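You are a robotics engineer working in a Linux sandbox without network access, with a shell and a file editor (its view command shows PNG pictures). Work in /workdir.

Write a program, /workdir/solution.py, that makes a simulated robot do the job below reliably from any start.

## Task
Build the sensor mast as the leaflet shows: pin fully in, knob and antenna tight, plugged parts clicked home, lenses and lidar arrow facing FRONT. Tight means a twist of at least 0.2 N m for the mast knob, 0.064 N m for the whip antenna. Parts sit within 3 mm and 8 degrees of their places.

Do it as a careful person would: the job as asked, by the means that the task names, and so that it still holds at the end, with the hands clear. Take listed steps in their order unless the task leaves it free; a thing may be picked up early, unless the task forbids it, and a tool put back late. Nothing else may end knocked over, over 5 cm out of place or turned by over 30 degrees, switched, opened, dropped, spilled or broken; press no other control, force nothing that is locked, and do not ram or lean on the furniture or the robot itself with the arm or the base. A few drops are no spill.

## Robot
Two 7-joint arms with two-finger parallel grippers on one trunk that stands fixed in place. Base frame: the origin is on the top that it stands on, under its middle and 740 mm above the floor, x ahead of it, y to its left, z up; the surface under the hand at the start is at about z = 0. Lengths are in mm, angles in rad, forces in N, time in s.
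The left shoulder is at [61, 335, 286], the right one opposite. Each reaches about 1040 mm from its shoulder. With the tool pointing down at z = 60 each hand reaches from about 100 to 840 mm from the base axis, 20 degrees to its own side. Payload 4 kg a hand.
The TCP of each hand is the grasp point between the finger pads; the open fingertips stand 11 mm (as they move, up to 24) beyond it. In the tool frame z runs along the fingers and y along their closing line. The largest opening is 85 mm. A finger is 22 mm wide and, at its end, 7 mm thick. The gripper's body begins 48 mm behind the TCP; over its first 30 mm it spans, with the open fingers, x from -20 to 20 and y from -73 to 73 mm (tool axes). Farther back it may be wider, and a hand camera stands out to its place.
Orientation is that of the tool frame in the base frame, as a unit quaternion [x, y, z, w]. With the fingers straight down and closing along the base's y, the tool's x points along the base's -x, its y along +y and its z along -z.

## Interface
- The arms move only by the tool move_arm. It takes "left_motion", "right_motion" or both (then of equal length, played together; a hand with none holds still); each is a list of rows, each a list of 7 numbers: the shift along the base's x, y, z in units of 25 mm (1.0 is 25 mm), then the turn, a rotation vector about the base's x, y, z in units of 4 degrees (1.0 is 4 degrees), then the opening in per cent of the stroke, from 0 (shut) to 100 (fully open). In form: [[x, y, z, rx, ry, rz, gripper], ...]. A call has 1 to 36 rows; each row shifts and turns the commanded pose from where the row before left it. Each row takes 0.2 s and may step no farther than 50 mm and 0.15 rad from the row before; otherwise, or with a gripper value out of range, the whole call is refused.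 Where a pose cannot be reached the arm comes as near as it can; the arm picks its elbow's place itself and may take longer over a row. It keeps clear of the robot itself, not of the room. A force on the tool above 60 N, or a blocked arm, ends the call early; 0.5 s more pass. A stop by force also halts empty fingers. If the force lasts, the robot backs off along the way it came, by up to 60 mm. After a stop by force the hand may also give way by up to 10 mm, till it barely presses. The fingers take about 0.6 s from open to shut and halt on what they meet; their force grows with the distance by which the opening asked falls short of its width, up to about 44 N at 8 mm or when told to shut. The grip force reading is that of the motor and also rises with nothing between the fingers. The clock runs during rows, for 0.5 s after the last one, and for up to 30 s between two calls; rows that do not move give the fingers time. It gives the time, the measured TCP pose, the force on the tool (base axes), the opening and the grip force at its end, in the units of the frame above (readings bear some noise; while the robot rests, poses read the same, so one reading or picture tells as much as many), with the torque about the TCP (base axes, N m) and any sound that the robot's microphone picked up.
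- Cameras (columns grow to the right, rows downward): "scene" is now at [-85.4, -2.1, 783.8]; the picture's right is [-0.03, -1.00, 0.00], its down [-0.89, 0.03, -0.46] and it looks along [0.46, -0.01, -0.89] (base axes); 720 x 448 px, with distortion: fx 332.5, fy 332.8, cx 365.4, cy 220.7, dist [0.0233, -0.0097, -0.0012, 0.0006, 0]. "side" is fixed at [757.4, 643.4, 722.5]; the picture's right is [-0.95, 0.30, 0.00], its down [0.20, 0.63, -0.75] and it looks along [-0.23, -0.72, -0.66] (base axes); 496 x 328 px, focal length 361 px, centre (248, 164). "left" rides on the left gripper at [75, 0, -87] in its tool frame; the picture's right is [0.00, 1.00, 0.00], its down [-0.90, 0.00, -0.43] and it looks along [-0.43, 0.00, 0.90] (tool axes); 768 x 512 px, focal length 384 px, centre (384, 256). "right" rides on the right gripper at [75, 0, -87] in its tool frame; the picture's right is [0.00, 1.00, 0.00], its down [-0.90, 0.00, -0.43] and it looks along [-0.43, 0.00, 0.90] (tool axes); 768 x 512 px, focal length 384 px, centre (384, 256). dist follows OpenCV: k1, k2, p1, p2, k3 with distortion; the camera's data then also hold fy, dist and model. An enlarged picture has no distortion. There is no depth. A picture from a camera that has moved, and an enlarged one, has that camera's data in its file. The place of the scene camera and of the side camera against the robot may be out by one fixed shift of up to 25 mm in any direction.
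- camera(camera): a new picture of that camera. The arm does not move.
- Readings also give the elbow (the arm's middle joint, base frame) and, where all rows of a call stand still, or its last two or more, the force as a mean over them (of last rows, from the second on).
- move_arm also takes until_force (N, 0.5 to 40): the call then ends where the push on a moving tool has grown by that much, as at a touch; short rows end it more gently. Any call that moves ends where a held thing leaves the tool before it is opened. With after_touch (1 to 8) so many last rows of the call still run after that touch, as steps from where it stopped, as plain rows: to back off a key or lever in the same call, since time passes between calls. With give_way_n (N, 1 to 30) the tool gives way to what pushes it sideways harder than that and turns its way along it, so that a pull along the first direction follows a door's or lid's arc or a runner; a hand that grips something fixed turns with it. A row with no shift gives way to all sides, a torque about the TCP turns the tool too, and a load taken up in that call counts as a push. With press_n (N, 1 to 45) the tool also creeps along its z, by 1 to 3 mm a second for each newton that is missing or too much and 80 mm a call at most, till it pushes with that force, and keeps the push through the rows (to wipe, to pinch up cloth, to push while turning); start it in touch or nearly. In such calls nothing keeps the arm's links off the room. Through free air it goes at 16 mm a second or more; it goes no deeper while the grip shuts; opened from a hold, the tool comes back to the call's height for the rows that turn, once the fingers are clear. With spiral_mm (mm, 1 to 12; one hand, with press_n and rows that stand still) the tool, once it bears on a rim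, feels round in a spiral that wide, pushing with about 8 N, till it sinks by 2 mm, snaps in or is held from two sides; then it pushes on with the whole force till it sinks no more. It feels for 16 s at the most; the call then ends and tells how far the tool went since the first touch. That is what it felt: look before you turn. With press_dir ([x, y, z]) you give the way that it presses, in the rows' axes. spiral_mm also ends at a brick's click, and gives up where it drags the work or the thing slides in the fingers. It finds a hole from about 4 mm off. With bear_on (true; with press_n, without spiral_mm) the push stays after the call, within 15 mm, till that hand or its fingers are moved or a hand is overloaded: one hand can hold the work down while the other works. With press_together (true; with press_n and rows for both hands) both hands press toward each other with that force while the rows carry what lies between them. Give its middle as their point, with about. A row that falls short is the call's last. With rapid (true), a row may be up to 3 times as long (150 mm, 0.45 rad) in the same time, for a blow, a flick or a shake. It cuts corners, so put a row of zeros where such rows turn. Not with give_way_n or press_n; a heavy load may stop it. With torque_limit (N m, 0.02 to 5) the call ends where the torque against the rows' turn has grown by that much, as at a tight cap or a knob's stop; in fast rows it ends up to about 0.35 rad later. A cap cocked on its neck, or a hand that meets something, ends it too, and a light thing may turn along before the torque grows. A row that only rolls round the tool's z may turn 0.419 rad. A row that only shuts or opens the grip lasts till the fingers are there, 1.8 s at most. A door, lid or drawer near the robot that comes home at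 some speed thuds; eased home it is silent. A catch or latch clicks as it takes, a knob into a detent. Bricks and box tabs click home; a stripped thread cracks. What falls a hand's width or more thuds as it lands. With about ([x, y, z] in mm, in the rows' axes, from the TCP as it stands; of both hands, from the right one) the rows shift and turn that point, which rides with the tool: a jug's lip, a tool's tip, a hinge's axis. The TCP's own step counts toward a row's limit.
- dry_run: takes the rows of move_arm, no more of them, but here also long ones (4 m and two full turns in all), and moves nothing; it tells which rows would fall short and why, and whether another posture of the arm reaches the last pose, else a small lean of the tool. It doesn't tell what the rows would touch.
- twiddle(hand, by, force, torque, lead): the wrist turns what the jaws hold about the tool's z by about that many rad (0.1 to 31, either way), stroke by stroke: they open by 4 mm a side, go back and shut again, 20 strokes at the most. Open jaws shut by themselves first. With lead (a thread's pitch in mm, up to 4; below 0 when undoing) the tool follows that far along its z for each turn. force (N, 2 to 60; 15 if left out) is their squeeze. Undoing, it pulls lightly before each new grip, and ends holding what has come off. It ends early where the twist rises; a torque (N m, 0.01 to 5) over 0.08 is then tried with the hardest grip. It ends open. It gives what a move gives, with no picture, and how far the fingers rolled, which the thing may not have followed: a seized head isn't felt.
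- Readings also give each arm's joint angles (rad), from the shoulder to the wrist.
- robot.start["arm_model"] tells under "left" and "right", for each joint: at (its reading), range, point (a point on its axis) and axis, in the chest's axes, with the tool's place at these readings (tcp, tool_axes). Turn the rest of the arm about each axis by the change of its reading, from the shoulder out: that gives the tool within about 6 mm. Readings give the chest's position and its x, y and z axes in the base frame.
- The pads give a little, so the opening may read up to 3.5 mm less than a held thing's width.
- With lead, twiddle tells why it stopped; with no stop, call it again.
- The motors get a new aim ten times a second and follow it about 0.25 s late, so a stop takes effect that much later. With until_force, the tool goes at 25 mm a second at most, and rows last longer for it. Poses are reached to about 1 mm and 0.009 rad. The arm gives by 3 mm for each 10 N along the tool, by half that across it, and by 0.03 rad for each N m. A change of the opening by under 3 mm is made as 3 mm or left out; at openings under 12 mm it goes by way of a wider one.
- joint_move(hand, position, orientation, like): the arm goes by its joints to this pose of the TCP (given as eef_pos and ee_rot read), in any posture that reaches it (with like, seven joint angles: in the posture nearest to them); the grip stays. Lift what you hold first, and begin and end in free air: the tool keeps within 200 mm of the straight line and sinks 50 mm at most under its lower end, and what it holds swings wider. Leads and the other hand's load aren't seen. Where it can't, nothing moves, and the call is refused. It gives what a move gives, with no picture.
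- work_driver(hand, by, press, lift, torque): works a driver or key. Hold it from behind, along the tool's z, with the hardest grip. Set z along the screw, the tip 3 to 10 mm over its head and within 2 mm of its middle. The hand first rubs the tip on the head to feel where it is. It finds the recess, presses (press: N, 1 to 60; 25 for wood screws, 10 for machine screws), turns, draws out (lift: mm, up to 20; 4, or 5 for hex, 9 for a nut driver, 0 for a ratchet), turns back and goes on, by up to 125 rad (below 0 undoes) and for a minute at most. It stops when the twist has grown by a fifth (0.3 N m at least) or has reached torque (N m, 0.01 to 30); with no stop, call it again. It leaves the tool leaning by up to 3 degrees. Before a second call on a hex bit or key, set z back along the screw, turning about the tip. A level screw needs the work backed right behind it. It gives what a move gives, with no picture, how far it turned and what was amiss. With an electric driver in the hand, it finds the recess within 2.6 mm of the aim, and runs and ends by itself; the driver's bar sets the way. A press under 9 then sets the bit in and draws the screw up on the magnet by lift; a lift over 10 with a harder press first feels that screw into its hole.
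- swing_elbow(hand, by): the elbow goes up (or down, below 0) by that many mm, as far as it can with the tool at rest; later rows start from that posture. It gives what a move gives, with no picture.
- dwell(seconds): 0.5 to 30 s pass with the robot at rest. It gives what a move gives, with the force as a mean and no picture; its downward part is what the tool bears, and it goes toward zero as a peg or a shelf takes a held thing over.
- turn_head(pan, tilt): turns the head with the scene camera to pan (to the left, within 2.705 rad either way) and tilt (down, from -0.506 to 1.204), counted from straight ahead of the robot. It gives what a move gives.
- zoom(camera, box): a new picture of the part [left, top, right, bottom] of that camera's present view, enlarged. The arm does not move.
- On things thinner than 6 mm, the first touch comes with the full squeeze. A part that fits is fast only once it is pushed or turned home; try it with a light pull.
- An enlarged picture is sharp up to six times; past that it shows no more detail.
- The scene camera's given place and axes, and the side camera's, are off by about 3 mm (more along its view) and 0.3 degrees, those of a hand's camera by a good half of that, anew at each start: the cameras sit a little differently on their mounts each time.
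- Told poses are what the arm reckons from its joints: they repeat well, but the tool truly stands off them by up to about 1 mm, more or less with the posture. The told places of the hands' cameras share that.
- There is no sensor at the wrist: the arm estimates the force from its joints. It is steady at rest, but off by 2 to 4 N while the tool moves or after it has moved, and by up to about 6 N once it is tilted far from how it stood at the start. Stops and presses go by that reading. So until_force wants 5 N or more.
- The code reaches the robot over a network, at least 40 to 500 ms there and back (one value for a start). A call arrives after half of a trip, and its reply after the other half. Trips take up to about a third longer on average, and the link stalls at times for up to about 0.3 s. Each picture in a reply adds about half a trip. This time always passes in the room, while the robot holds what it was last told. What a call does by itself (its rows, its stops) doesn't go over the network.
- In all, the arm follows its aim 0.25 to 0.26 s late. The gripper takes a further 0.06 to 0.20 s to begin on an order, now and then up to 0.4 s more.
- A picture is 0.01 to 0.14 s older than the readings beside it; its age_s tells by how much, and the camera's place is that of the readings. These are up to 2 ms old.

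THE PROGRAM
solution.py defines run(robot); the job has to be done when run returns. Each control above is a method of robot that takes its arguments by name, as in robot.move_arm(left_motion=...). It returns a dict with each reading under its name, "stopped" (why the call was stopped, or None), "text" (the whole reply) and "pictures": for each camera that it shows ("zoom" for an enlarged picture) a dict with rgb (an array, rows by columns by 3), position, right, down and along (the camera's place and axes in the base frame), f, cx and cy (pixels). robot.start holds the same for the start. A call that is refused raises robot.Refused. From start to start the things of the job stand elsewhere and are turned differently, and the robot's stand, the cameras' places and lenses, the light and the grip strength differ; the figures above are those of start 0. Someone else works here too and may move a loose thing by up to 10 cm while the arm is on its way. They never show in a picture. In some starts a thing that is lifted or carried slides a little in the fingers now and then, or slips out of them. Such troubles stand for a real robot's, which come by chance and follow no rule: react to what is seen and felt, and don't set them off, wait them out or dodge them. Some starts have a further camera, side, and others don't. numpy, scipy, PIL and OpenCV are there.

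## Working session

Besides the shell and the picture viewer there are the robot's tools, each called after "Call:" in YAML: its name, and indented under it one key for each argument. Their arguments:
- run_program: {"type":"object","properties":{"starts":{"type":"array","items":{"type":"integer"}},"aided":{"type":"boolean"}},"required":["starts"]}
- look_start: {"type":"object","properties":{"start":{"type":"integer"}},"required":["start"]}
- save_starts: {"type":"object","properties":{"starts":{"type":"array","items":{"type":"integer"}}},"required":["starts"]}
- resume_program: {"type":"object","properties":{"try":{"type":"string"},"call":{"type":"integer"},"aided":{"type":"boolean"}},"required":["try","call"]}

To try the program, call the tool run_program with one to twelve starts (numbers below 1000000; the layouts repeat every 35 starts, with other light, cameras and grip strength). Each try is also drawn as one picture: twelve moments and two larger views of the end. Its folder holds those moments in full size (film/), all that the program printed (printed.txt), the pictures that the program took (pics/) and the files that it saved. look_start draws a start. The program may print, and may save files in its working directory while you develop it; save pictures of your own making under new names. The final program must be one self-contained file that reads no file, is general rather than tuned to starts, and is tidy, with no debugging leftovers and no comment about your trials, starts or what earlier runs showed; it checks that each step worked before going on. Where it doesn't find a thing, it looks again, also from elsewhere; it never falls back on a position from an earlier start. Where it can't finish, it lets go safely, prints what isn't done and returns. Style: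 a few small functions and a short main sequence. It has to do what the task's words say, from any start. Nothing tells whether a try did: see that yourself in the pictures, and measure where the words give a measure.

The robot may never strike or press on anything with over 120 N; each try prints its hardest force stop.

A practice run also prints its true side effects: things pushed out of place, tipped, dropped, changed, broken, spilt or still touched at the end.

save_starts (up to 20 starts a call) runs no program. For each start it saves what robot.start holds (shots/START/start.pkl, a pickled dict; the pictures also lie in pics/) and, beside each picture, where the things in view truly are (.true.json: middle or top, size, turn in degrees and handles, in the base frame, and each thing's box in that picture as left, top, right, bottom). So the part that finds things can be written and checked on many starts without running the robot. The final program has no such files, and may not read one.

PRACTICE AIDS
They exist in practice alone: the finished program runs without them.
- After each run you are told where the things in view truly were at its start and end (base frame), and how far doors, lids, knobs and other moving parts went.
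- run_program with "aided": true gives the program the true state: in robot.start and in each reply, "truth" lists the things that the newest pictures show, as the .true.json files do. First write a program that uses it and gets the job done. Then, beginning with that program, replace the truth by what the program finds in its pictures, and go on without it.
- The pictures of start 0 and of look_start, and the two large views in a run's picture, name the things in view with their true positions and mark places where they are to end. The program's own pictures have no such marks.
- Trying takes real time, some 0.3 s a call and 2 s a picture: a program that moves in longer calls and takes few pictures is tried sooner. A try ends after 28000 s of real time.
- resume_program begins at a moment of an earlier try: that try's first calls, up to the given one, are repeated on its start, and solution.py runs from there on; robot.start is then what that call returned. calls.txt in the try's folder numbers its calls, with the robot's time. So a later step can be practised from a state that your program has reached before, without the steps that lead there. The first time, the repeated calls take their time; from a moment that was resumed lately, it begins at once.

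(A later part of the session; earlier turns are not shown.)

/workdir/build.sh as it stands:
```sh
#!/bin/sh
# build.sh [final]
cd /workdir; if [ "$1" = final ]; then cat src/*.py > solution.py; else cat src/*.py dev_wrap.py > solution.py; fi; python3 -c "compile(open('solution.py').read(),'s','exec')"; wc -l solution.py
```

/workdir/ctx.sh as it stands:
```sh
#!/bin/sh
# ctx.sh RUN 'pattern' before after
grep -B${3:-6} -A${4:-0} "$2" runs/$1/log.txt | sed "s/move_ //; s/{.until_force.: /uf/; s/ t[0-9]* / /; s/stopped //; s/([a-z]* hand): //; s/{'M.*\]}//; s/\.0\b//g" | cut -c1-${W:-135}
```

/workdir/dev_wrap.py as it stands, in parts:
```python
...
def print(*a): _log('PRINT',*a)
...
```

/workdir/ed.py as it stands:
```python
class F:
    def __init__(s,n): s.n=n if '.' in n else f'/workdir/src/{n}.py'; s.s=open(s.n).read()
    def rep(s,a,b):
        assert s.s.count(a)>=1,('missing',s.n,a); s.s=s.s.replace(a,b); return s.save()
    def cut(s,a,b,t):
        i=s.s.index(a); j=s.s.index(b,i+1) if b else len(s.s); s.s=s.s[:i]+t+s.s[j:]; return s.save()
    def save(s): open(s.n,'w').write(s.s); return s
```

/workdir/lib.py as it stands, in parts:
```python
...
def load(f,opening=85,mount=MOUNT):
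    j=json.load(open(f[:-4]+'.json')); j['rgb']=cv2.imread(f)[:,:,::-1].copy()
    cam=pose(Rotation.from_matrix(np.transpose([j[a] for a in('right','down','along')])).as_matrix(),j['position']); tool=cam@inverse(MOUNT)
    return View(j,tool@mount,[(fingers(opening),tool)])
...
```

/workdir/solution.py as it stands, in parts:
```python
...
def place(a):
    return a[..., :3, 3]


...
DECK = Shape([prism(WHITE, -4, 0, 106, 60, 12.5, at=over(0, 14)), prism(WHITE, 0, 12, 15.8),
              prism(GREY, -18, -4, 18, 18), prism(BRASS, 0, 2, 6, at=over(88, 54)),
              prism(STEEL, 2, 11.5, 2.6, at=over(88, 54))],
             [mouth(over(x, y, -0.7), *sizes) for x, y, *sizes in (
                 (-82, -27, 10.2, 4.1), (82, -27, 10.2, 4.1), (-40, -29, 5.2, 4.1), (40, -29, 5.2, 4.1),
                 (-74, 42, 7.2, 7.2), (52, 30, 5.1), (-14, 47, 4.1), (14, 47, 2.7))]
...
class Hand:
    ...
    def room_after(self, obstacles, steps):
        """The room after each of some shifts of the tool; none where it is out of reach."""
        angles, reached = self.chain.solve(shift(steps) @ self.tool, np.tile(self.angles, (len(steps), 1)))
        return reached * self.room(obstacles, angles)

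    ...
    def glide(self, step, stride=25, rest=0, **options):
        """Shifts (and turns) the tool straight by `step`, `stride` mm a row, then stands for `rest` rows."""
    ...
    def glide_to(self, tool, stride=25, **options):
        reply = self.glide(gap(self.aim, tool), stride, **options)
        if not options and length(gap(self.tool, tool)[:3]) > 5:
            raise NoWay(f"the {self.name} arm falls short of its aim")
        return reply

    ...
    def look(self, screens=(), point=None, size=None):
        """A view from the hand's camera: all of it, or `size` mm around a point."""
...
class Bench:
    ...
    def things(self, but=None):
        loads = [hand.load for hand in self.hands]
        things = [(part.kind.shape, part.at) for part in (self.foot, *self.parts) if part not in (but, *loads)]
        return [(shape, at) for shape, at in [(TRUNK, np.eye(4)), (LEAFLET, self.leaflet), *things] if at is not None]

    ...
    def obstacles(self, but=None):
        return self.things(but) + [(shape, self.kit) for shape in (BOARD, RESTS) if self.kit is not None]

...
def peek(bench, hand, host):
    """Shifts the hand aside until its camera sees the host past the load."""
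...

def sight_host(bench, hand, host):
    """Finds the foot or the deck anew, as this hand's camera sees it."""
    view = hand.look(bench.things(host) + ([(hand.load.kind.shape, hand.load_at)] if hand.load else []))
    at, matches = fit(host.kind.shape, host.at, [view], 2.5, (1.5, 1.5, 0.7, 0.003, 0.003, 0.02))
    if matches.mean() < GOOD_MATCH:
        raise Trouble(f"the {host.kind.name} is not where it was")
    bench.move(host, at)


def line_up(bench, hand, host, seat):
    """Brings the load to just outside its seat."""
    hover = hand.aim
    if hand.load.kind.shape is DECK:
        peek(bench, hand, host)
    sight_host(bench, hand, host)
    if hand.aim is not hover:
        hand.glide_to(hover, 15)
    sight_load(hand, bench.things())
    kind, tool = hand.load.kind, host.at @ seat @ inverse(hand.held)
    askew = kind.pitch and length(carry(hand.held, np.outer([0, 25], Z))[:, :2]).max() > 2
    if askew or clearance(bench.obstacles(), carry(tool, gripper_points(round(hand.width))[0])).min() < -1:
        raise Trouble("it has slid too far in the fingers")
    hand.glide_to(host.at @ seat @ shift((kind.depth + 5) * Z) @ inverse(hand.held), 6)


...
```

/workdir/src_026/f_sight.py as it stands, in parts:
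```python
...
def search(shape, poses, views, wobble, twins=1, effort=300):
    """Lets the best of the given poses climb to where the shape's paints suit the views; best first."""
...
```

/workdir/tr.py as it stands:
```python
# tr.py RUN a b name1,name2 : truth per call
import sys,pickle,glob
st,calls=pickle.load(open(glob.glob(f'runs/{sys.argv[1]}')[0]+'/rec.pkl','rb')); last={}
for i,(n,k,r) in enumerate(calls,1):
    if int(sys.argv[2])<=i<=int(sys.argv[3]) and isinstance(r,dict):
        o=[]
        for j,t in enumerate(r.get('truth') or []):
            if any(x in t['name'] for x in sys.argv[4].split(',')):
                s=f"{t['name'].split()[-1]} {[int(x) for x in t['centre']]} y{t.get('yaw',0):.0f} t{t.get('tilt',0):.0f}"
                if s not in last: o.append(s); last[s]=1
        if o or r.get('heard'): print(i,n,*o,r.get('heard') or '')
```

View /workdir/v/m.png

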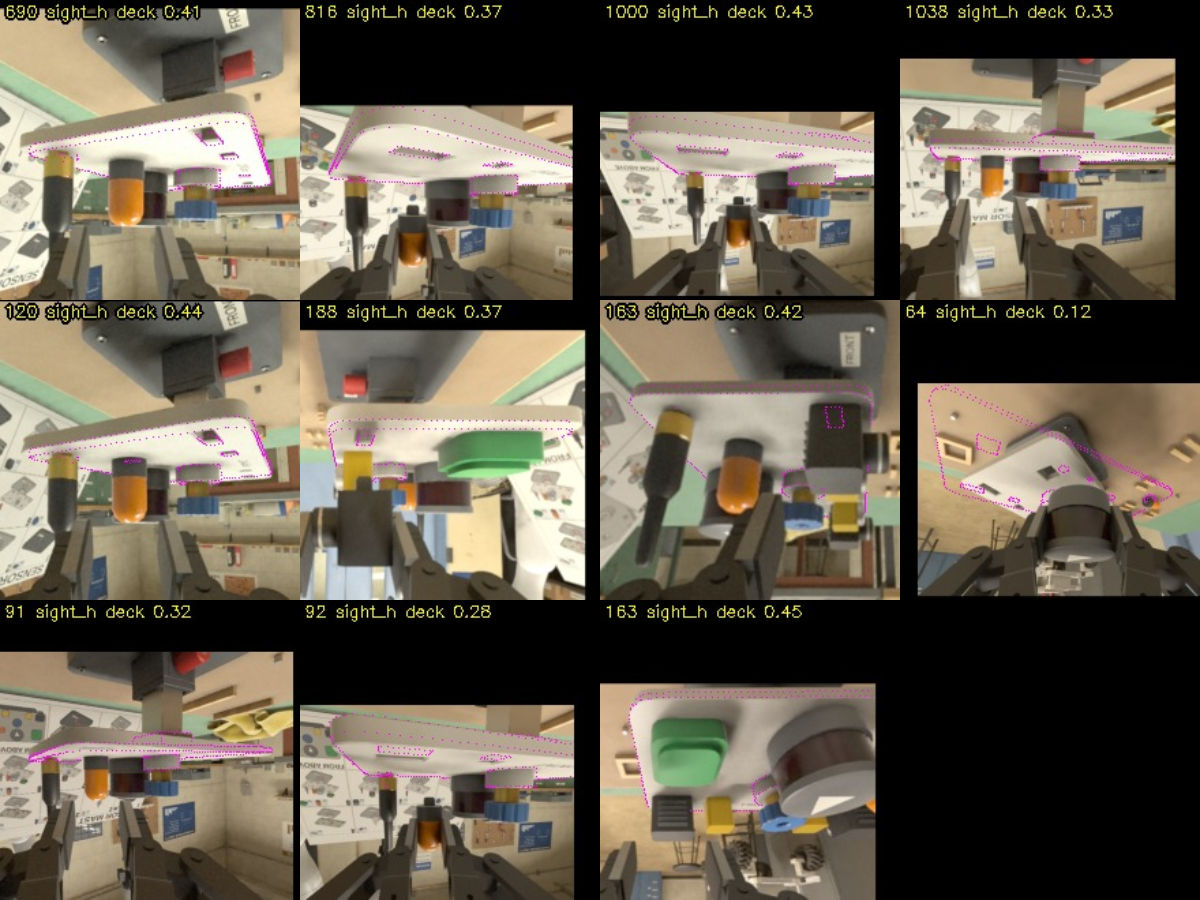

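```bash
cd /workdir && export OMP_NUM_THREADS=1; cat > t30.py <<'EOF'
import re,glob,pickle,numpy as np,sys
R=[]
for f in sorted(glob.glob(f'runs/{sys.argv[1]}/log.txt')):
    try: calls=pickle.load(open(f[:-7]+'rec.pkl','rb'))[1]
    except Exception: continue
    n=0
    for l in open(f):
        m=re.match(r'\s+#(\d+)',l)
        if m: n=int(m[1])
        m=re.search(r'sight_host deck m(\S+) n\d+ d \[(.*?)\]',l)
        if m:
            c=next(c for c in calls[n:] if c[0]=='camera'); p=list(c[2]['pictures'].values())[0]
            R.append((p['position'][2]-114,float(m[1]),np.linalg.norm(np.array(m[2].split(),float)[:2])))
R=np.array(R)
for a,b in zip([-50,20,40,55,70,85,100,130,160],[20,40,55,70,85,100,130,160,400]):
    r=R[(R[:,0]>=a)&(R[:,0]<b)]
    if len(r): print(a,b,len(r),'m',np.percentile(r[:,1],[0,10,50]).round(2),'d',np.percentile(r[:,2],[50,90,100]).round(1))
EOF
python t30.py '02[2-6]_*'
```

```text
-50 20 6 m [0.28 0.3  0.35] d [1.6 1.8 2. ]
20 40 14 m [0.37 0.42 0.56] d [1.2 4.  5.2]
40 55 11 m [0.48 0.49 0.56] d [1.1 2.1 2.3]
55 70 28 m [0.5  0.53 0.56] d [0.6 1.1 1.8]
70 85 16 m [0.47 0.49 0.64] d [1.  2.3 2.7]
85 100 18 m [0.12 0.44 0.62] d [0.8 1.9 2.9]
100 130 105 m [0.49 0.61 0.74] d [0.7 1.3 3.3]
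130 160 163 m [0.49 0.62 0.73] d [0.7 1.5 3.8]
160 400 365 m [0.53 0.66 0.76] d [0.8 1.5 5.9]
```

```bash
cd /workdir && export OMP_NUM_THREADS=1; python - <<'EOF'
from ed import F
F('j_job').rep('''    """Finds the foot or the deck anew, as this hand's camera sees it."""
    view = hand.look(bench.things(host) + ([(hand.load.kind.shape, hand.load_at)] if hand.load else []))
''','''    """Finds the foot or the deck anew; the hand moves for that where it would see it hidden or edge on."""
    start, rise = hand.aim, (110 + place(host.at - hand.tool @ hand.mount)) * Z
    if hand.load and hand.load.kind.shape is DECK:
        peek(bench, hand, host)
    elif rise[2] > 45 and hand.room_after(bench.obstacles(), np.outer([0.3, 0.6, 1], rise)).min() > 4:
        hand.glide(rise, 15)
    view = hand.look(bench.things(host) + ([(hand.load.kind.shape, hand.load_at)] if hand.load else []))
    if hand.aim is not start:
        hand.glide_to(start, 15)
''').rep('''    hover = hand.aim
    if hand.load.kind.shape is DECK:
        peek(bench, hand, host)
    sight_host(bench, hand, host)
    if hand.aim is not hover:
        hand.glide_to(hover, 15)
''','''    sight_host(bench, hand, host)
''')
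EOF
./build.sh; python -m pyflakes solution.py 2>&1 | head; python -c "import solution"; rm -rf src_027; cp -r src src_027; cat lg.py
```

```text
1855 solution.py
python3.13: No module named pyflakes
# lg.py 'RUNGLOB' : compact log summary
import sys,glob,re
for d in sorted(glob.glob('runs/'+sys.argv[1])):
    o=[]; n=0
    for l in open(d+'/log.txt'):
        m=re.match(r'\s*#(\d+)',l); n=m[1] if m else n
        if l.startswith('PLAN'): w=l.split(); o.append(w[1][:3]+('*' if 'ASIDE' in l else '')+(w[3] if float(w[3])>9 else ''))
        elif l.startswith(('PRINT','CRASH')): o.append(f'<<#{n} '+l[6:].strip()[:110]+'>>')
        elif l.startswith('  File'): o.append(l.strip()[-40:])
        elif "'heard'" in l: f=re.search(r"press_n': (\d+)",l); s=re.search(r"heard': '([^']*)",l)[1]; o.append('!'+f[1] if f and s=='snap' else f'#{n}{s}')
    print(d[5:],*o)
```

Call:
run_program:
  starts: [59,70,78,84,85,86,87,88,89,90,91,92]
  aided: true

```text
start 59: the program ran to its end; ended at 1826 s after 650 calls; force stops 0; side effects: none; picture: runs/027_start59/film.png
truly, at the start (base frame, mm): square mast middle [595.0, -135.0, 66.0], turned 90.0 degrees; lock pin middle [591.0, 120.0, 28.0], turned 90.0 degrees; sensor deck middle [417.0, -238.0, 30.0], turned 90.0 degrees; mast lidar middle [391.0, 198.0, 36.0], turned -116.0 degrees; mast knob middle [530.0, -135.0, 23.0], turned 90.0 degrees; whip antenna middle [505.0, 290.0, 47.0], turned 90.0 degrees; mast camera middle [524.0, -382.0, 21.0], turned 155.0 degrees; mast camera middle [634.0, 253.0, 26.0], turned 144.0 degrees; head lamp middle [547.0, -275.0, 22.0], turned -138.0 degrees; head lamp middle [315.0, 294.0, 18.0], turned -176.0 degrees; position receiver middle [437.0,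 383.0, 14.0], turned -54.0 degrees; status beacon middle [550.0, 253.0, 22.0], turned 176.0 degrees; mast foot middle [495.0, 0.0, 36.0], turned 90.0 degrees; mast kit board middle [500.0, 0.0, 15.0], turned 90.0 degrees; mast leaflet middle [183.0, 25.0, 133.0], turned 97.0 degrees
truly, at the end (base frame, mm): square mast middle [495.0, 0.0, 81.0], turned 90.0 degrees; lock pin middle [503.0, 0.0, 42.0], turned 90.0 degrees; sensor deck middle [481.0, 0.0, 111.0], turned 90.0 degrees; mast lidar middle [448.0, 0.0, 131.0], turned 90.0 degrees; mast knob middle [495.0, 0.0, 138.0], turned 95.0 degrees; whip antenna middle [441.0, 88.0, 153.0], turned 91.0 degrees; mast camera middle [528.0, 82.0, 127.0], turned 90.0 degrees; mast camera middle [528.0, -83.0, 127.0], turned 88.0 degrees; head lamp middle [526.0, 40.0, 124.0], turned 91.0 degrees; head lamp middle [526.0, -41.0, 124.0], turned 89.0 degrees; position receiver middle [453.0, -74.0, 119.0], turned -90.0 degrees; status beacon middle [465.0, 52.0, 130.0], turned -129.0 degrees; duster middle [356.0, -489.0, 17.0], its own corners [[328.0, -522.0, 1.0], [293.0, -399.0, 4.0], [322.0, -399.0, 1.0], [461.0, -533.0, 2.0]], 33% lying open

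start 70: the program ran to its end; ended at 1320 s after 479 calls; force stops 0; side effects: none; picture: runs/027_start70/film.png
truly, at the start (base frame, mm): square mast middle [595.0, -235.0, 66.0], turned 90.0 degrees; lock pin middle [591.0, 20.0, 28.0], turned 90.0 degrees; sensor deck middle [417.0, -338.0, 30.0], turned 90.0 degrees; mast lidar middle [430.0, 44.0, 36.0], turned 172.0 degrees; mast knob middle [530.0, -235.0, 23.0], turned 90.0 degrees; whip antenna middle [505.0, 190.0, 47.0], turned 90.0 degrees; mast camera middle [626.0, -447.0, 26.0], turned 37.0 degrees; mast camera middle [427.0, 300.0, 20.0], turned 12.0 degrees; head lamp middle [639.0, -376.0, 22.0], turned -129.0 degrees; head lamp middle [595.0, 274.0, 14.0], turned 79.0 degrees; position receiver middle [557.0, 133.0, 24.0], turned 74.0 degrees; status beacon middle [629.0, 159.0, 22.0], turned 144.0 degrees; mast leaflet middle [194.0, -12.0, 133.0], turned 100.0 degrees; duster middle [356.0, -589.0, 17.0], its own corners [[328.0, -622.0, 1.0], [293.0, -499.0, 4.0], [322.0, -499.0, 1.0], [461.0, -633.0, 2.0]], 33% lying open; mast foot middle [495.0, -100.0, 36.0], turned 90.0 degrees; mast kit board middle [500.0, -100.0, 15.0], turned 90.0 degrees
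truly, at the end (base frame, mm): square mast middle [495.0, -100.0, 81.0], turned 90.0 degrees; lock pin middle [503.0, -100.0, 42.0], turned -83.0 degrees; sensor deck middle [481.0, -100.0, 111.0], turned 90.0 degrees; mast lidar middle [448.0, -100.0, 131.0], turned 90.0 degrees; mast knob middle [495.0, -100.0, 138.0], turned 129.0 degrees; whip antenna middle [441.0, -12.0, 153.0], turned 48.0 degrees; mast camera middle [529.0, -182.0, 127.0], turned 90.0 degrees; mast camera middle [528.0, -18.0, 127.0], turned 90.0 degrees; head lamp middle [526.0, -60.0, 124.0], turned 90.0 degrees; head lamp middle [526.0, -140.0, 124.0], turned 90.0 degrees; position receiver middle [453.0, -174.0, 119.0], turned 0.0 degrees; status beacon middle [465.0, -48.0, 130.0], turned 33.0 degrees; duster middle [356.0, -589.0, 17.0], its own corners [[328.0, -622.0, 1.0], [293.0, -499.0, 4.0], [322.0, -499.0, 1.0], [461.0, -633.0, 2.0]], 33% lying open

start 78: the program ran to its end; ended at 1614 s after 630 calls; force stops 0; side effects: none; picture: runs/027_start78/film.png
truly, at the start (base frame, mm): square mast middle [635.0, 295.0, 66.0], turned -180.0 degrees; lock pin middle [380.0, 291.0, 28.0], turned -180.0 degrees; sensor deck middle [738.0, 117.0, 30.0], turned -180.0 degrees; mast lidar middle [325.0, 115.0, 38.0], turned -180.0 degrees; mast knob middle [635.0, 230.0, 23.0], turned -180.0 degrees; whip antenna middle [210.0, 205.0, 47.0], turned -180.0 degrees; mast camera middle [754.0, 354.0, 32.0], turned 65.0 degrees; mast camera middle [107.0, 153.0, 21.0], turned 135.0 degrees; head lamp middle [860.0, 389.0, 18.0], turned 75.0 degrees; head lamp middle [334.0, 376.0, 15.0], turned 76.0 degrees; position receiver middle [201.0, 77.0, 24.0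], turned -5.0 degrees; status beacon middle [168.0, 193.0, 22.0], turned 141.0 degrees; mast leaflet middle [427.0, -92.0, 133.0], turned 177.0 degrees; mast foot middle [500.0, 195.0, 36.0], turned -180.0 degrees; mast kit board middle [500.0, 200.0, 15.0], turned -180.0 degrees
truly, at the end (base frame, mm): square mast middle [500.0, 195.0, 81.0], turned -180.0 degrees; lock pin middle [500.0, 203.0, 42.0], turned 179.0 degrees; sensor deck middle [500.0, 180.0, 111.0], turned 179.0 degrees; mast lidar middle [499.0, 147.0, 131.0], turned 179.0 degrees; mast knob middle [500.0, 195.0, 138.0], turned 170.0 degrees; whip antenna middle [411.0, 141.0, 153.0], turned 169.0 degrees; mast camera middle [418.0, 229.0, 127.0], turned 179.0 degrees; mast camera middle [582.0, 227.0, 127.0], turned 179.0 degrees; head lamp middle [540.0, 225.0, 124.0], turned 178.0 degrees; head lamp middle [460.0, 226.0, 124.0], turned 179.0 degrees; position receiver middle [573.0, 152.0, 119.0], turned 89.0 degrees; status beacon middle [447.0, 165.0, 130.0], turned 121.0 degrees

start 84: the program ran to its end; ended at 1297 s after 455 calls; force stops 0; side effects: none; picture: runs/027_start84/film.png
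truly, at the start (base frame, mm): square mast middle [587.0, -28.0, 66.0], turned 135.0 degrees; lock pin middle [403.0, 149.0, 28.0], turned 135.0 degrees; sensor deck middle [534.0, -227.0, 30.0], turned 135.0 degrees; mast lidar middle [280.0, 46.0, 35.0], turned -106.0 degrees; mast knob middle [531.0, -84.0, 23.0], turned 86.0 degrees; whip antenna middle [223.0, 209.0, 47.0], turned 135.0 degrees; mast camera middle [756.0, -116.0, 32.0], turned 35.0 degrees; mast camera middle [105.0, 114.0, 32.0], turned -98.0 degrees; head lamp middle [671.0, -241.0, 22.0], turned 44.0 degrees; head lamp middle [347.0, 121.0, 22.0], turned -123.0 degrees; position receiver middle [156.0, 194.0, 24.0], turned 10.0 degrees; status beacon middle [318.0, 256.0, 22.0], turned -70.0 degrees; mast leaflet middle [271.0, -247.0, 133.0], turned 137.0 degrees; mast foot middle [421.0, -4.0, 36.0], turned 135.0 degrees; mast kit board middle [424.0, 0.0, 15.0], turned 135.0 degrees
truly, at the end (base frame, mm): square mast middle [421.0, -4.0, 81.0], turned 136.0 degrees; lock pin middle [426.0, 2.0, 42.0], turned 135.0 degrees; sensor deck middle [411.0, -14.0, 111.0], turned 136.0 degrees; mast lidar middle [388.0, -38.0, 131.0], turned 136.0 degrees; mast knob middle [421.0, -4.0, 138.0], turned 52.0 degrees; whip antenna middle [320.0, 18.0, 153.0], turned 124.0 degrees; mast camera middle [386.0, 77.0, 127.0], turned 136.0 degrees; mast camera middle [503.0, -38.0, 127.0], turned 136.0 degrees; head lamp middle [472.0, -10.0, 124.0], turned 136.0 degrees; head lamp middle [414.0, 46.0, 124.0], turned 136.0 degrees; position receiver middle [445.0, -86.0, 119.0], turned 45.0 degrees; status beacon middle [363.0, 10.0, 130.0], turned 50.0 degrees

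start 85: the program ran to its end; ended at 1167 s after 450 calls; force stops 0; side effects: none; picture: runs/027_start85/film.png
truly, at the start (base frame, mm): square mast middle [635.0, 295.0, 66.0], turned -180.0 degrees; lock pin middle [380.0, 291.0, 28.0], turned -180.0 degrees; sensor deck middle [738.0, 117.0, 30.0], turned -180.0 degrees; mast lidar middle [325.0, 115.0, 38.0], turned -180.0 degrees; mast knob middle [621.0, 223.0, 23.0], turned -137.0 degrees; whip antenna middle [210.0, 205.0, 47.0], turned -180.0 degrees; mast camera middle [770.0, 252.0, 31.0], turned 146.0 degrees; mast camera middle [161.0, 323.0, 32.0], turned 83.0 degrees; head lamp middle [735.0, 223.0, 22.0], turned -148.0 degrees; head lamp middle [212.0, 318.0, 22.0], turned 177.0 degrees; position receiver middle [153.0, 148.0, 24.0], turned 124.0 degrees; status beacon middle [246.0, 86.0, 22.0], turned -43.0 degrees; mast leaflet middle [482.0, -87.0, 133.0], turned 178.0 degrees; mast foot middle [500.0, 195.0, 36.0], turned -180.0 degrees; mast kit board middle [500.0, 200.0, 15.0], turned -180.0 degrees
truly, at the end (base frame, mm): square mast middle [501.0, 194.0, 81.0], turned -180.0 degrees; lock pin middle [501.0, 203.0, 42.0], turned 180.0 degrees; sensor deck middle [501.0, 179.0, 111.0], turned 179.0 degrees; mast lidar middle [500.0, 146.0, 130.0], turned 179.0 degrees; mast knob middle [501.0, 192.0, 138.0], turned -100.0 degrees; whip antenna middle [412.0, 139.0, 152.0], turned 151.0 degrees; mast camera middle [770.0, 251.0, 31.0], turned 146.0 degrees; mast camera middle [162.0, 323.0, 32.0], turned 83.0 degrees; head lamp middle [541.0, 224.0, 125.0], turned -179.0 degrees; head lamp middle [461.0, 225.0, 125.0], turned 179.0 degrees; position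 receiver middle [574.0, 150.0, 119.0], turned 89.0 degrees; status beacon middle [449.0, 163.0, 130.0], turned 113.0 degrees

start 86: the program ran to its end; ended at 1699 s after 682 calls; force stops 0; side effects: none; picture: runs/027_start86/film.png
truly, at the start (base frame, mm): square mast middle [635.0, 295.0, 66.0], turned -180.0 degrees; lock pin middle [380.0, 291.0, 28.0], turned 180.0 degrees; sensor deck middle [738.0, 117.0, 30.0], turned -180.0 degrees; mast lidar middle [325.0, 115.0, 38.0], turned 180.0 degrees; mast knob middle [635.0, 230.0, 23.0], turned -180.0 degrees; whip antenna middle [210.0, 205.0, 47.0], turned -180.0 degrees; mast camera middle [897.0, 277.0, 21.0], turned 16.0 degrees; mast camera middle [147.0, 257.0, 32.0], turned 144.0 degrees; head lamp middle [808.0, 260.0, 22.0], turned 68.0 degrees; head lamp middle [206.0, 144.0, 22.0], turned 140.0 degrees; position receiver middle [186.0, 75.0, 24.0], turned -3.0 degrees; status beacon middle [142.0, 172.0, 22.0], turned -66.0 degrees; mast leaflet middle [563.0, -102.0, 133.0], turned 175.0 degrees; mast foot middle [500.0, 195.0, 36.0], turned 180.0 degrees; mast kit board middle [500.0, 200.0, 15.0], turned 180.0 degrees
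truly, at the end (base frame, mm): square mast middle [500.0, 195.0, 81.0], turned -180.0 degrees; lock pin middle [500.0, 203.0, 42.0], turned 179.0 degrees; sensor deck middle [500.0, 180.0, 111.0], turned 179.0 degrees; mast lidar middle [500.0, 147.0, 131.0], turned 180.0 degrees; mast knob middle [500.0, 195.0, 138.0], turned 171.0 degrees; whip antenna middle [412.0, 141.0, 153.0], turned -179.0 degrees; mast camera middle [582.0, 227.0, 127.0], turned 179.0 degrees; mast camera middle [418.0, 229.0, 127.0], turned 179.0 degrees; head lamp middle [540.0, 226.0, 124.0], turned 180.0 degrees; head lamp middle [460.0, 226.0, 124.0], turned 179.0 degrees; position receiver middle [574.0, 152.0, 119.0], turned -1.0 degrees; status beacon middle [448.0, 165.0, 130.0], turned -170.0 degrees

start 87: the program ran to its end; ended at 1294 s after 510 calls; force stops 0; side effects: none; picture: runs/027_start87/film.png
truly, at the start (base frame, mm): square mast middle [695.0, -335.0, 66.0], turned 90.0 degrees; lock pin middle [691.0, -80.0, 28.0], turned 90.0 degrees; sensor deck middle [517.0, -438.0, 30.0], turned 90.0 degrees; mast lidar middle [512.0, -69.0, 36.0], turned 56.0 degrees; mast knob middle [630.0, -335.0, 23.0], turned 90.0 degrees; whip antenna middle [605.0, 90.0, 47.0], turned 90.0 degrees; mast camera middle [659.0, -502.0, 32.0], turned 0.0 degrees; mast camera middle [734.0, 119.0, 32.0], turned -99.0 degrees; head lamp middle [759.0, -438.0, 22.0], turned -37.0 degrees; head lamp middle [560.0, 144.0, 22.0], turned -42.0 degrees; position receiver middle [659.0, 175.0, 14.0], turned 27.0 degrees; status beacon middle [704.0, -42.0, 22.0], turned 90.0 degrees; mast leaflet middle [291.0, -260.0, 133.0], turned 84.0 degrees; mast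 foot middle [595.0, -200.0, 36.0], turned 90.0 degrees; mast kit board middle [600.0, -200.0, 15.0], turned 90.0 degrees; duster middle [456.0, -689.0, 17.0], its own corners [[428.0, -722.0, 1.0], [393.0, -599.0, 4.0], [422.0, -599.0, 1.0], [561.0, -733.0, 2.0]], 33% lying open
truly, at the end (base frame, mm): square mast middle [595.0, -200.0, 81.0], turned 89.0 degrees; lock pin middle [603.0, -200.0, 42.0], turned 89.0 degrees; sensor deck middle [581.0, -199.0, 111.0], turned 89.0 degrees; mast lidar middle [548.0, -199.0, 131.0], turned 88.0 degrees; mast knob middle [595.0, -200.0, 138.0], turned 87.0 degrees; whip antenna middle [543.0, -110.0, 153.0], turned 64.0 degrees; mast camera middle [631.0, -119.0, 127.0], turned 88.0 degrees; mast camera middle [626.0, -283.0, 127.0], turned 88.0 degrees; head lamp middle [627.0, -161.0, 124.0], turned 88.0 degrees; head lamp middle [625.0, -241.0, 124.0], turned 88.0 degrees; position receiver middle [551.0, -273.0, 119.0], turned -2.0 degrees; status beacon middle [566.0, -147.0, 130.0], turned 70.0 degrees; duster middle [456.0, -689.0, 17.0], its own corners [[428.0, -722.0, 1.0], [393.0, -599.0, 4.0], [422.0, -599.0, 1.0], [561.0, -733.0, 2.0]], 33% lying open

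start 88: the program ran to its end; ended at 1320 s after 509 calls; force stops 0; side effects: none; picture: runs/027_start88/film.png
truly, at the start (base frame, mm): square mast middle [635.0, 295.0, 66.0], turned 180.0 degrees; lock pin middle [380.0, 291.0, 28.0], turned 180.0 degrees; sensor deck middle [738.0, 117.0, 30.0], turned 180.0 degrees; mast lidar middle [325.0, 115.0, 38.0], turned 180.0 degrees; mast knob middle [631.0, 244.0, 23.0], turned -53.0 degrees; whip antenna middle [210.0, 205.0, 47.0], turned 180.0 degrees; mast camera middle [877.0, 282.0, 21.0], turned -78.0 degrees; mast camera middle [168.0, 212.0, 32.0], turned 6.0 degrees; head lamp middle [788.0, 323.0, 22.0], turned -23.0 degrees; head lamp middle [303.0, 385.0, 13.0], turned 107.0 degrees; position receiver middle [102.0, 170.0, 13.0], turned -19.0 degrees; status beacon middle [200.0, -43.0, 11.0], turned -68.0 degrees; mast leaflet middle [531.0, -102.0, 133.0], turned 173.0 degrees; mast foot middle [500.0, 195.0, 36.0], turned 180.0 degrees; mast kit board middle [500.0, 200.0, 15.0], turned 180.0 degrees
truly, at the end (base frame, mm): square mast middle [500.0, 194.0, 81.0], turned -180.0 degrees; lock pin middle [500.0, 203.0, 42.0], turned 179.0 degrees; sensor deck middle [500.0, 181.0, 111.0], turned -180.0 degrees; mast lidar middle [501.0, 147.0, 131.0], turned -180.0 degrees; mast knob middle [500.0, 194.0, 138.0], turned -73.0 degrees; whip antenna middle [413.0, 140.0, 153.0], turned 148.0 degrees; mast camera middle [582.0, 228.0, 127.0], turned -180.0 degrees; mast camera middle [418.0, 228.0, 127.0], turned -180.0 degrees; head lamp middle [460.0, 226.0, 124.0], turned -180.0 degrees; head lamp middle [540.0, 226.0, 124.0], turned -179.0 degrees; position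 receiver middle [575.0, 153.0, 119.0], turned -91.0 degrees; status beacon middle [448.0, 165.0, 130.0], turned -175.0 degrees

start 89: the program ran to its end; ended at 1258 s after 512 calls; force stops 0; side effects: none; picture: runs/027_start89/film.png
truly, at the start (base frame, mm): square mast middle [658.0, -28.0, 66.0], turned 135.0 degrees; lock pin middle [474.0, 149.0, 28.0], turned 135.0 degrees; sensor deck middle [605.0, -227.0, 30.0], turned 135.0 degrees; mast lidar middle [354.0, 51.0, 35.0], turned -88.0 degrees; mast knob middle [631.0, -67.0, 23.0], turned -81.0 degrees; whip antenna middle [293.0, 209.0, 47.0], turned 135.0 degrees; mast camera middle [805.0, -232.0, 21.0], turned 124.0 degrees; mast camera middle [359.0, 315.0, 32.0], turned -104.0 degrees; head lamp middle [711.0, -136.0, 22.0], turned 36.0 degrees; head lamp middle [473.0, 217.0, 22.0], turned 85.0 degrees; position receiver middle [128.0, 165.0, 14.0], turned -99.0 degrees; status beacon middle [418.0, 197.0, 22.0], turned 115.0 degrees; mast leaflet middle [315.0, -262.0, 133.0], turned 135.0 degrees; mast foot middle [491.0, -4.0, 36.0], turned 135.0 degrees; mast kit board middle [495.0, 0.0, 15.0], turned 135.0 degrees
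truly, at the end (base frame, mm): square mast middle [492.0, -4.0, 81.0], turned 135.0 degrees; lock pin middle [497.0, 2.0, 42.0], turned 135.0 degrees; sensor deck middle [482.0, -14.0, 111.0], turned 135.0 degrees; mast lidar middle [458.0, -37.0, 131.0], turned 135.0 degrees; mast knob middle [492.0, -4.0, 138.0], turned -97.0 degrees; whip antenna middle [391.0, 20.0, 153.0], turned 124.0 degrees; mast camera middle [573.0, -39.0, 127.0], turned 135.0 degrees; mast camera middle [458.0, 78.0, 127.0], turned 134.0 degrees; head lamp middle [486.0, 46.0, 124.0], turned 136.0 degrees; head lamp middle [542.0, -10.0, 124.0], turned 135.0 degrees; position receiver middle [514.0, -86.0, 119.0], turned -135.0 degrees; status beacon middle [434.0, 12.0, 130.0], turned 61.0 degrees

start 90: the program ran to its end; ended at 1046 s after 412 calls; force stops 0; side effects: none; picture: runs/027_start90/film.png
truly, at the start (base frame, mm): square mast middle [645.0, -285.0, 66.0], turned 90.0 degrees; lock pin middle [641.0, -30.0, 28.0], turned 90.0 degrees; sensor deck middle [467.0, -388.0, 30.0], turned 90.0 degrees; mast lidar middle [465.0, 25.0, 38.0], turned 90.0 degrees; mast knob middle [580.0, -285.0, 23.0], turned 90.0 degrees; whip antenna middle [555.0, 140.0, 47.0], turned 90.0 degrees; mast camera middle [585.0, -402.0, 32.0], turned 90.0 degrees; mast camera middle [448.0, 236.0, 21.0], turned -110.0 degrees; head lamp middle [641.0, -495.0, 22.0], turned 159.0 degrees; head lamp middle [683.0, 50.0, 22.0], turned -165.0 degrees; position receiver middle [583.0, 203.0, 24.0], turned 36.0 degrees; status beacon middle [603.0, 107.0, 22.0], turned -127.0 degrees; duster middle [406.0, -639.0, 17.0], its own corners [[378.0, -672.0, 1.0],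 [343.0, -549.0, 4.0], [372.0, -549.0, 1.0], [511.0, -683.0, 2.0]], 33% lying open; mast foot middle [545.0, -150.0, 36.0], turned 90.0 degrees; mast leaflet middle [260.0, -253.0, 133.0], turned 94.0 degrees; mast kit board middle [550.0, -150.0, 15.0], turned 90.0 degrees
truly, at the end (base frame, mm): square mast middle [545.0, -150.0, 81.0], turned 90.0 degrees; lock pin middle [553.0, -150.0, 42.0], turned 89.0 degrees; sensor deck middle [531.0, -150.0, 111.0], turned 90.0 degrees; mast lidar middle [498.0, -150.0, 131.0], turned 90.0 degrees; mast knob middle [545.0, -150.0, 138.0], turned 96.0 degrees; whip antenna middle [491.0, -62.0, 153.0], turned 61.0 degrees; mast camera middle [579.0, -232.0, 127.0], turned 89.0 degrees; mast camera middle [578.0, -68.0, 127.0], turned 90.0 degrees; head lamp middle [576.0, -190.0, 124.0], turned 89.0 degrees; head lamp middle [576.0, -110.0, 124.0], turned 91.0 degrees; position receiver middle [503.0, -224.0, 119.0], turned 0.0 degrees; status beacon middle [515.0, -98.0, 130.0], turned 47.0 degrees; duster middle [406.0, -639.0, 17.0], its own corners [[378.0, -672.0, 1.0], [343.0, -549.0, 4.0], [372.0, -549.0, 1.0], [511.0, -683.0, 2.0]], 33% lying open

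start 91: the program ran to its end; ended at 1096 s after 430 calls; force stops 0; side effects: none; picture: runs/027_start91/film.png
truly, at the start (base frame, mm): square mast middle [695.0, -335.0, 66.0], turned 90.0 degrees; lock pin middle [690.0, -80.0, 28.0], turned 90.0 degrees; sensor deck middle [517.0, -438.0, 30.0], turned 90.0 degrees; mast lidar middle [543.0, -30.0, 35.0], turned -98.0 degrees; mast knob middle [649.0, -337.0, 23.0], turned -13.0 degrees; whip antenna middle [605.0, 90.0, 47.0], turned 90.0 degrees; mast camera middle [704.0, -555.0, 32.0], turned 154.0 degrees; mast camera middle [593.0, 159.0, 32.0], turned 88.0 degrees; head lamp middle [608.0, -516.0, 22.0], turned 88.0 degrees; head lamp middle [490.0, 40.0, 22.0], turned 144.0 degrees; position receiver middle [699.0, 203.0, 13.0], turned 170.0 degrees; status beacon middle [560.0, 67.0, 22.0], turned -163.0 degrees; mast leaflet middle [291.0, -212.0, 133.0], turned 83.0 degrees; duster middle [456.0, -689.0, 17.0], its own corners [[428.0, -722.0, 1.0], [393.0, -599.0, 4.0], [422.0, -599.0, 1.0], [561.0, -733.0, 2.0]], 33% lying open; mast foot middle [595.0, -200.0, 36.0], turned 90.0 degrees; mast kit board middle [600.0, -200.0, 15.0], turned 90.0 degrees
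truly, at the end (base frame, mm): square mast middle [595.0, -200.0, 81.0], turned 89.0 degrees; lock pin middle [603.0, -200.0, 42.0], turned 88.0 degrees; sensor deck middle [581.0, -200.0, 111.0], turned 89.0 degrees; mast lidar middle [548.0, -199.0, 131.0], turned 89.0 degrees; mast knob middle [595.0, -200.0, 138.0], turned -12.0 degrees; whip antenna middle [543.0, -111.0, 153.0], turned 58.0 degrees; mast camera middle [627.0, -282.0, 127.0], turned 89.0 degrees; mast camera middle [630.0, -118.0, 127.0], turned 89.0 degrees; head lamp middle [626.0, -240.0, 124.0], turned 89.0 degrees; head lamp middle [627.0, -160.0, 124.0], turned 89.0 degrees; position receiver middle [552.0, -273.0, 119.0], turned 89.0 degrees; status beacon middle [566.0, -147.0, 130.0], turned 64.0 degrees; duster middle [456.0, -689.0, 17.0], its own corners [[428.0, -722.0, 1.0], [393.0, -599.0, 4.0], [422.0, -599.0, 1.0], [561.0, -733.0, 2.0]], 33% lying open

start 92: the program ran to its end; ended at 1200 s after 486 calls; force stops 0; side effects: none; picture: runs/027_start92/film.png
truly, at the start (base frame, mm): square mast middle [658.0, -28.0, 66.0], turned 135.0 degrees; lock pin middle [474.0, 149.0, 28.0], turned 135.0 degrees; sensor deck middle [605.0, -227.0, 30.0], turned 135.0 degrees; mast lidar middle [336.0, 38.0, 37.0], turned 119.0 degrees; mast knob middle [636.0, -78.0, 23.0], turned 13.0 degrees; whip antenna middle [294.0, 209.0, 47.0], turned 135.0 degrees; mast camera middle [808.0, -248.0, 21.0], turned 28.0 degrees; mast camera middle [191.0, 129.0, 33.0], turned -134.0 degrees; head lamp middle [702.0, -117.0, 22.0], turned -144.0 degrees; head lamp middle [251.0, 224.0, 22.0], turned 156.0 degrees; position receiver middle [296.0, 116.0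, 24.0], turned 160.0 degrees; status beacon middle [338.0, 227.0, 22.0], turned 91.0 degrees; mast leaflet middle [288.0, -222.0, 133.0], turned 142.0 degrees; mast foot middle [491.0, -4.0, 36.0], turned 135.0 degrees; mast kit board middle [495.0, 0.0, 15.0], turned 135.0 degrees
truly, at the end (base frame, mm): square mast middle [491.0, -4.0, 81.0], turned 135.0 degrees; lock pin middle [497.0, 2.0, 42.0], turned 137.0 degrees; sensor deck middle [481.0, -14.0, 111.0], turned 134.0 degrees; mast lidar middle [458.0, -37.0, 131.0], turned 134.0 degrees; mast knob middle [491.0, -4.0, 138.0], turned 3.0 degrees; whip antenna middle [391.0, 21.0, 153.0], turned 107.0 degrees; mast camera middle [458.0, 78.0, 127.0], turned 135.0 degrees; mast camera middle [573.0, -39.0, 127.0], turned 135.0 degrees; head lamp middle [542.0, -10.0, 124.0], turned 133.0 degrees; head lamp middle [486.0, 47.0, 124.0], turned 136.0 degrees; position receiver middle [513.0, -86.0, 119.0], turned -136.0 degrees; status beacon middle [434.0, 12.0, 130.0], turned 63.0 degrees
```

```bash
cd /workdir; python lg.py '027_*'
```

```text
027_start59 mas pin dec <<#78 deck: the fingers met something on their way to it>> dec kno ant lid <<#206 lidar: it slipped out of the fingers>> <<#287 lidar: it is not to be found>> lid <<#311 lidar: it slipped out of the fingers>> lid* lid* lid bea #403thud <<#403 beacon: it slipped out of the fingers>> bea !20 rec !27 lam !20 lam* lam !20 cam !33 cam !33 <<#647 The sensor mast is built.>>
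027_start70 mas pin <<#59 pin: it slipped out of the fingers>> pin <<#74 pin: it no longer lies where it was>> pin dec kno ant lid bea !27 rec !33 lam !20 lam* lam !20 cam !20 cam* cam !33 <<#476 The sensor mast is built.>>
027_start78 mas pin dec <<#80 deck: it slipped out of the fingers>> dec kno ant lid bea*10.8 bea !27 rec !33 lam !27 lam*12.3 lam* lam <<#430 lamp: it is not to be seen in its seat>> lam* lam !20 cam !20 cam !27 <<#627 The sensor mast is built.>>
027_start84 mas pin dec kno ant lid bea* bea !27 rec !20 lam !12 lam* lam !20 cam !20 cam !33 <<#452 The sensor mast is built.>>
027_start85 mas pin dec kno* kno ant lid bea !20 rec <<#254 receiver: it slipped out of the fingers>> rec !20 lam* lam !20 lam #385snap <<#402 push on the lamp: it does not go fully home>> <<#425 push on the lamp: it does not go fully home>> <<#448 push on the lamp: it does not go fully home>> <<#448 Not finished: gave up on the push on the lamp. Still loose: ['camera', 'camera']>>
027_start86 mas <<#36 mast: it slipped out of the fingers>> mas* <<#71 mast: it slipped out of the fingers>> mas <<#88 mast: it no longer lies where it was>> mas <<#118 mast: it no longer lies where it was>> mas pin dec <<#201 deck: it slipped out of the fingers>> dec kno ant lid bea*10.9 bea* bea !20 rec !27 lam !12 lam*10.2 lam !12 cam !27 cam* cam #627thud <<#627 camera: it slipped out of the fingers>> cam !27 <<#679 The sensor mast is built.>>
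027_start87 mas pin dec kno ant lid bea*13.5 bea !20 rec !20 lam* lam !27 lam* lam !20 cam !39 cam !33 <<#509 The sensor mast is built.>>
027_start88 mas pin dec kno ant lid bea !27 rec !33 lam* lam !27 lam* lam !20 cam !39 cam* cam !20 <<#506 The sensor mast is built.>>
027_start89 mas pin dec <<#79 deck: it no longer lies where it was>> dec kno ant lid bea !20 rec !33 lam* lam !20 lam* lam* lam* lam* lam !20 cam !33 cam !33 <<#509 The sensor mast is built.>>
027_start90 mas pin dec kno ant lid bea !20 rec !27 lam* lam !20 lam !27 cam !27 cam !20 <<#410 The sensor mast is built.>>
027_start91 mas pin dec kno ant lid bea !27 rec !33 lam !20 lam* lam !27 cam !20 cam !27 <<#427 The sensor mast is built.>>
027_start92 mas pin <<#61 pin: it slipped out of the fingers>> pin dec kno ant lid bea !20 rec !27 lam !20 lam*11.4 lam !27 cam <<#389 camera: it slipped out of the fingers>> cam !33 cam !33 <<#483 The sensor mast is built.>>
```

```bash
cd /workdir && W=170 ./ctx.sh 027_start85 '#385 ' 14 20 | grep -v " joint"; python tr.py 027_start85 370 403 lamp,deck
```

```text
   fit130 pick lamp m0.86 n194 d [0.3 0.2 -0] [-0.1 0 -0.4] mid [212.4 318.7 21.9] tilt [90]
  #373 l [-1.8 -16.9 -10.1]  p [220.8 374.5 50.6] F [0 -1 2] w 32.8  
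  #374 l [-4.6 -30 -17.5] uf14} p [215.6 345.2 32.9] F [1 -1 2] w 32.8  
  #375 l [0 0 0]  p [215.8 345.5 33] F [1 -1 2] w 24.8  
  #376 l [0 0 45] uf20} p [216.8 345.3 78.4] F [0 -2 2] w 24.8  
   fit131 sight_host deck m0.60 n249 d [-0 0.5 0.3] [-0.3 0 0] mid [499.9 180.1 111.1] tilt [1]
   fit132 sight_load lamp m0.71 n195 d [-0 -0.2 -0.2] [-0.8 -0 0.3] mid [460.3 224.9 154.1] tilt [1]
   fit133 sight_load lamp m0.72 n1 d [-0 -0.1 0.2] [0.7 0.1 -0] mid [460.4 224.9 154] tilt [1]
  #381 l [0.2 0.8 -15.9]  p [449.6 225.4 164.5] F [2 0 -0] w 24.8  
  #382 l [-0 0.3 -14] uf9} p [449.6 226 153] F [2 0 3] w 24.8 in row 5 touch 
  #383 l [0 0 0] {'press_n': 12, 'press_dir': '[0 -0 -1]', 'give_way_n': 2} p [448.9 226 152.2] F [-2 2 13] w 24.8  
  #384 l [0 0 0] {'press_n': 20, 'press_dir': '[0 -0 -1]', 'give_way_n': 2} p [447.4 226.7 151.2] F [-0 2 19] w 24.8  
  #385 l [0 0 0]  p [447.4 226.5 150.5] F [1 -0 -1] w 32.8  {'M': [0.96, -0.28, -0.7], 'heard': 'snap'}
  #386 l [-0.6 0.2 13.3]  p [445.6 227.4 154.7] F [2 -0 -2] w 32.8  
  #387 l [-28.5 -1.4 47]  p [417.6 226.4 202.4] F [2 -0 -2] w 32.8  
   fit134 sight_host deck m0.62 n259 d [0.9 0.1 -0.2] [-0.3 0 -0.1] mid [500.7 180.2 111] tilt [1]
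   fit135 check_seated lamp m0.85 n1 d [-0 0.1 0.2] [-0 0.1 -0] mid [461.4 226.1 125.1] tilt [1]
  #390 l [0 0 0]  p [417.4 226.3 202] F [2 -0 -2] w 0  
   fit136 sight_host deck m0.81 n206 d [0.1 0.1 -0.1] [-0 -0 0.2] mid [500.9 180.3 110.9] tilt [1]
  #393 l [-0 0.2 -13.7] uf9} p [461.5 223.1 175.1] F [1 0 1] w 0  
  #394 l [-0 0.2 -13] uf8} p [460.9 223.6 166.2] F [1 1 1] w 0 in row 13 touch 
  #395 l [0 0 0] {'press_n': 20, 'press_dir': '[0 -0 -1]', 'give_way_n': 2} p [458.8 224.2 165] F [-2 1 18] w 0  
  #396 l [0 0 0] {'press_n': 27, 'press_dir': '[0 -0 -1]', 'give_way_n': 2} p [458 224.3 164.9] F [-2 1 26] w 0  
  #397 l [0 0 0] {'press_n': 33, 'press_dir': '[0 -0 -1]', 'give_way_n': 2} p [457.6 224.7 164.7] F [-2 3 34] w 0  
  #398 l [0 0 0] {'press_n': 39, 'press_dir': '[0 -0 -1]', 'give_way_n': 2} p [457.5 225.3 164.3] F [-1 2 38] w 0  
  #399 l [0 0 0] {'press_n': 45, 'press_dir': '[0 -0 -1]', 'give_way_n': 2} p [457.3 226 164.4] F [-2 2 44] w 0  
    TRUTH whip antenna [408 145 152] 151 2
  #400 l [0 0 0] {'press_n': 45, 'press_dir': '[0 -0 -1]', 'give_way_n': 2} p [457.3 226 164.4] F [-2 2 44] w 0  
  #401 l [-1.3 0.8 31.5]  p [450.9 228.5 173.9] F [2 1 -2] w 0  
  #402 l [0 -0.3 22.6]  p [450.2 227.9 196.7] F [0 0 -2] w 0  
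PRINT push on the lamp: it does not go fully home
370 move_arm deck [500, 180, 111] y179 t1 lamp [540, 225, 125] y-179 t1 lamp [212, 318, 22] y177 t90 
375 move_arm lamp [212, 318, 22] y-135 t90 
376 move_arm lamp [213, 318, 67] y-131 t90 
377 joint_move lamp [325, 278, 153] y-135 t41 
378 joint_move lamp [460, 225, 154] y179 t1 
381 move_arm lamp [461, 226, 137] y179 t1 
382 move_arm deck [500, 181, 111] y179 t0 lamp [540, 226, 124] y-179 t0 lamp [460, 227, 126] y179 t1 
383 move_arm deck [499, 181, 111] y179 t1 lamp [540, 226, 125] y-180 t1 lamp [460, 227, 125] y179 t2 
384 move_arm deck [498, 181, 111] y179 t2 lamp [538, 227, 126] y-179 t2 lamp [459, 227, 124] y179 t2 
385 move_arm lamp [541, 225, 125] y-179 t1 lamp [461, 226, 125] y179 t1 snap
394 move_arm lamp [541, 226, 125] y-179 t0 lamp [461, 227, 125] y179 t0 
395 move_arm deck [499, 182, 111] y179 t1 lamp [539, 227, 125] y-179 t1 lamp [459, 228, 123] y179 t1 
396 move_arm deck [498, 182, 111] y179 t2 lamp [538, 227, 125] y-179 t2 lamp [458, 228, 123] y179 t2 
398 move_arm deck [498, 182, 112] y179 t2 lamp [538, 228, 125] y-179 t2 lamp [458, 229, 123] y179 t2 
399 move_arm deck [498, 183, 112] y179 t2 
400 move_arm lamp [538, 228, 125] y-179 t3 
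401 move_arm deck [500, 179, 111] y179 t1 lamp [541, 224, 125] y-179 t1 lamp [461, 225, 125] y179 t1 
```

```bash
cd /workdir && W=150 ./ctx.sh 027_start78 'not to be seen in its seat' 26 0 | grep -v " joint"; python tr.py 027_start78 412 432 lamp
```

```text
   fit136 inspect lamp m0.73 n1 d [-0.5 0.1 0.1] [-1.2 -1.3 0.3] mid [508.2 300.9 23.2] tilt [90]
PLAN lamp cost 4.2 left  w 22 tilts 40 49 tip [0 0 17] cpu 0.7
  #408 l [0 0 0]  p [548.8 324.5 153.5] F [-2 1 1] w 30.4  
   fit138 pick lamp m0.74 n211 d [-0.3 0.1 0] [0.3 -0 0.2] mid [507.9 301 23.3] tilt [90]
  #411 l [-9.2 -9.5 -15.1]  p [538.2 333.5 66.8] F [0 -0 1] w 30.4  
  #412 l [-15.3 -16.4 -26.9] uf14} p [523.3 317.4 38.9] F [-0 0 2] w 30.4  
  #413 l [0 0 0]  p [523.1 317.3 38.7] F [-1 0 3] w 21.8  
  #414 l [0 0 45] uf20} p [523 317.5 84.3] F [-1 1 0] w 21.8  
   fit139 sight_host deck m0.69 n245 d [0.1 0.3 -0.3] [-0.3 -0.1 0.5] mid [500.7 179.6 109.8] tilt [1]
   fit140 sight_load lamp m0.57 n203 d [0.1 -0.9 0.2] [-1.6 -0.2 -0.2] mid [540.6 223.1 153.6] tilt [0]
   fit141 sight_load lamp m0.75 n1 d [5.7 0 1.6] [-0 10.8 0.4] mid [540.5 219.9 151.2] tilt [9]
  #419 l [-0.5 -0.3 -11.9]  p [540.9 238.1 165.2] F [-1 2 0] w 21.8  
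  #420 l [0.1 0.3 -14] uf9} p [541.1 238.4 156.8] F [-0 1 3] w 21.8 in row 5 touch 
  #421 l [0 0 0] {'press_n': 12, 'press_dir': '[-0 -0 -1]', 'give_way_n': 2} p [542.3 239.2 156.1] F [1 3 11] w 21.8  
  #422 l [0 0 0] {'press_n': 20, 'press_dir': '[-0 -0 -1]', 'give_way_n': 2} p [542.4 239.6 155.8] F [-0 4 20] w 21.8  
  #423 l [0 0 0]  p [542 239.4 156.3] F [0 2 1] w 29.6  
  #424 l [0.1 0.2 14.5]  p [540.6 238.2 160.9] F [0 1 1] w 29.6  
  #425 l [-0.6 34.4 42.9]  p [539.5 272.8 203.6] F [-1 3 0] w 29.6  
   fit142 sight_host deck m0.74 n368 d [-0.3 0.1 0.1] [-0.2 -0.1 -0.2] mid [500.3 179.7 109.9] tilt [1]
   fit143 check_seated lamp m0.12 n1 d [-0 -0 -2.8] [-0 -0 -1.2] mid [540.8 224.7 121.3] tilt [1]
   fit144 check_seated lamp m0.15 n1 d [0.6 1.3 -7.3] [-0.5 -0 -1] mid [540.2 223.4 116.9] tilt [2]
PRINT lamp: it is not to be seen in its seat
412 move_arm lamp [508, 301, 24] y-45 t90 lamp [461, 225, 125] y179 t1 
413 move_arm lamp [508, 302, 24] y-45 t90 
414 move_arm lamp [508, 302, 69] y-45 t90 
415 joint_move lamp [518, 263, 198] y-116 t60 
416 joint_move lamp [541, 222, 153] y179 t2 
419 move_arm lamp [541, 226, 140] y180 t9 
420 move_arm lamp [541, 227, 131] y180 t9 lamp [461, 227, 125] y179 t1 
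421 move_arm lamp [542, 227, 131] y-180 t9 lamp [463, 228, 125] y179 t2 
422 move_arm lamp [543, 228, 130] y-180 t9 
423 move_arm lamp [540, 200, 127] y176 t91 lamp [460, 225, 125] y179 t1 
```

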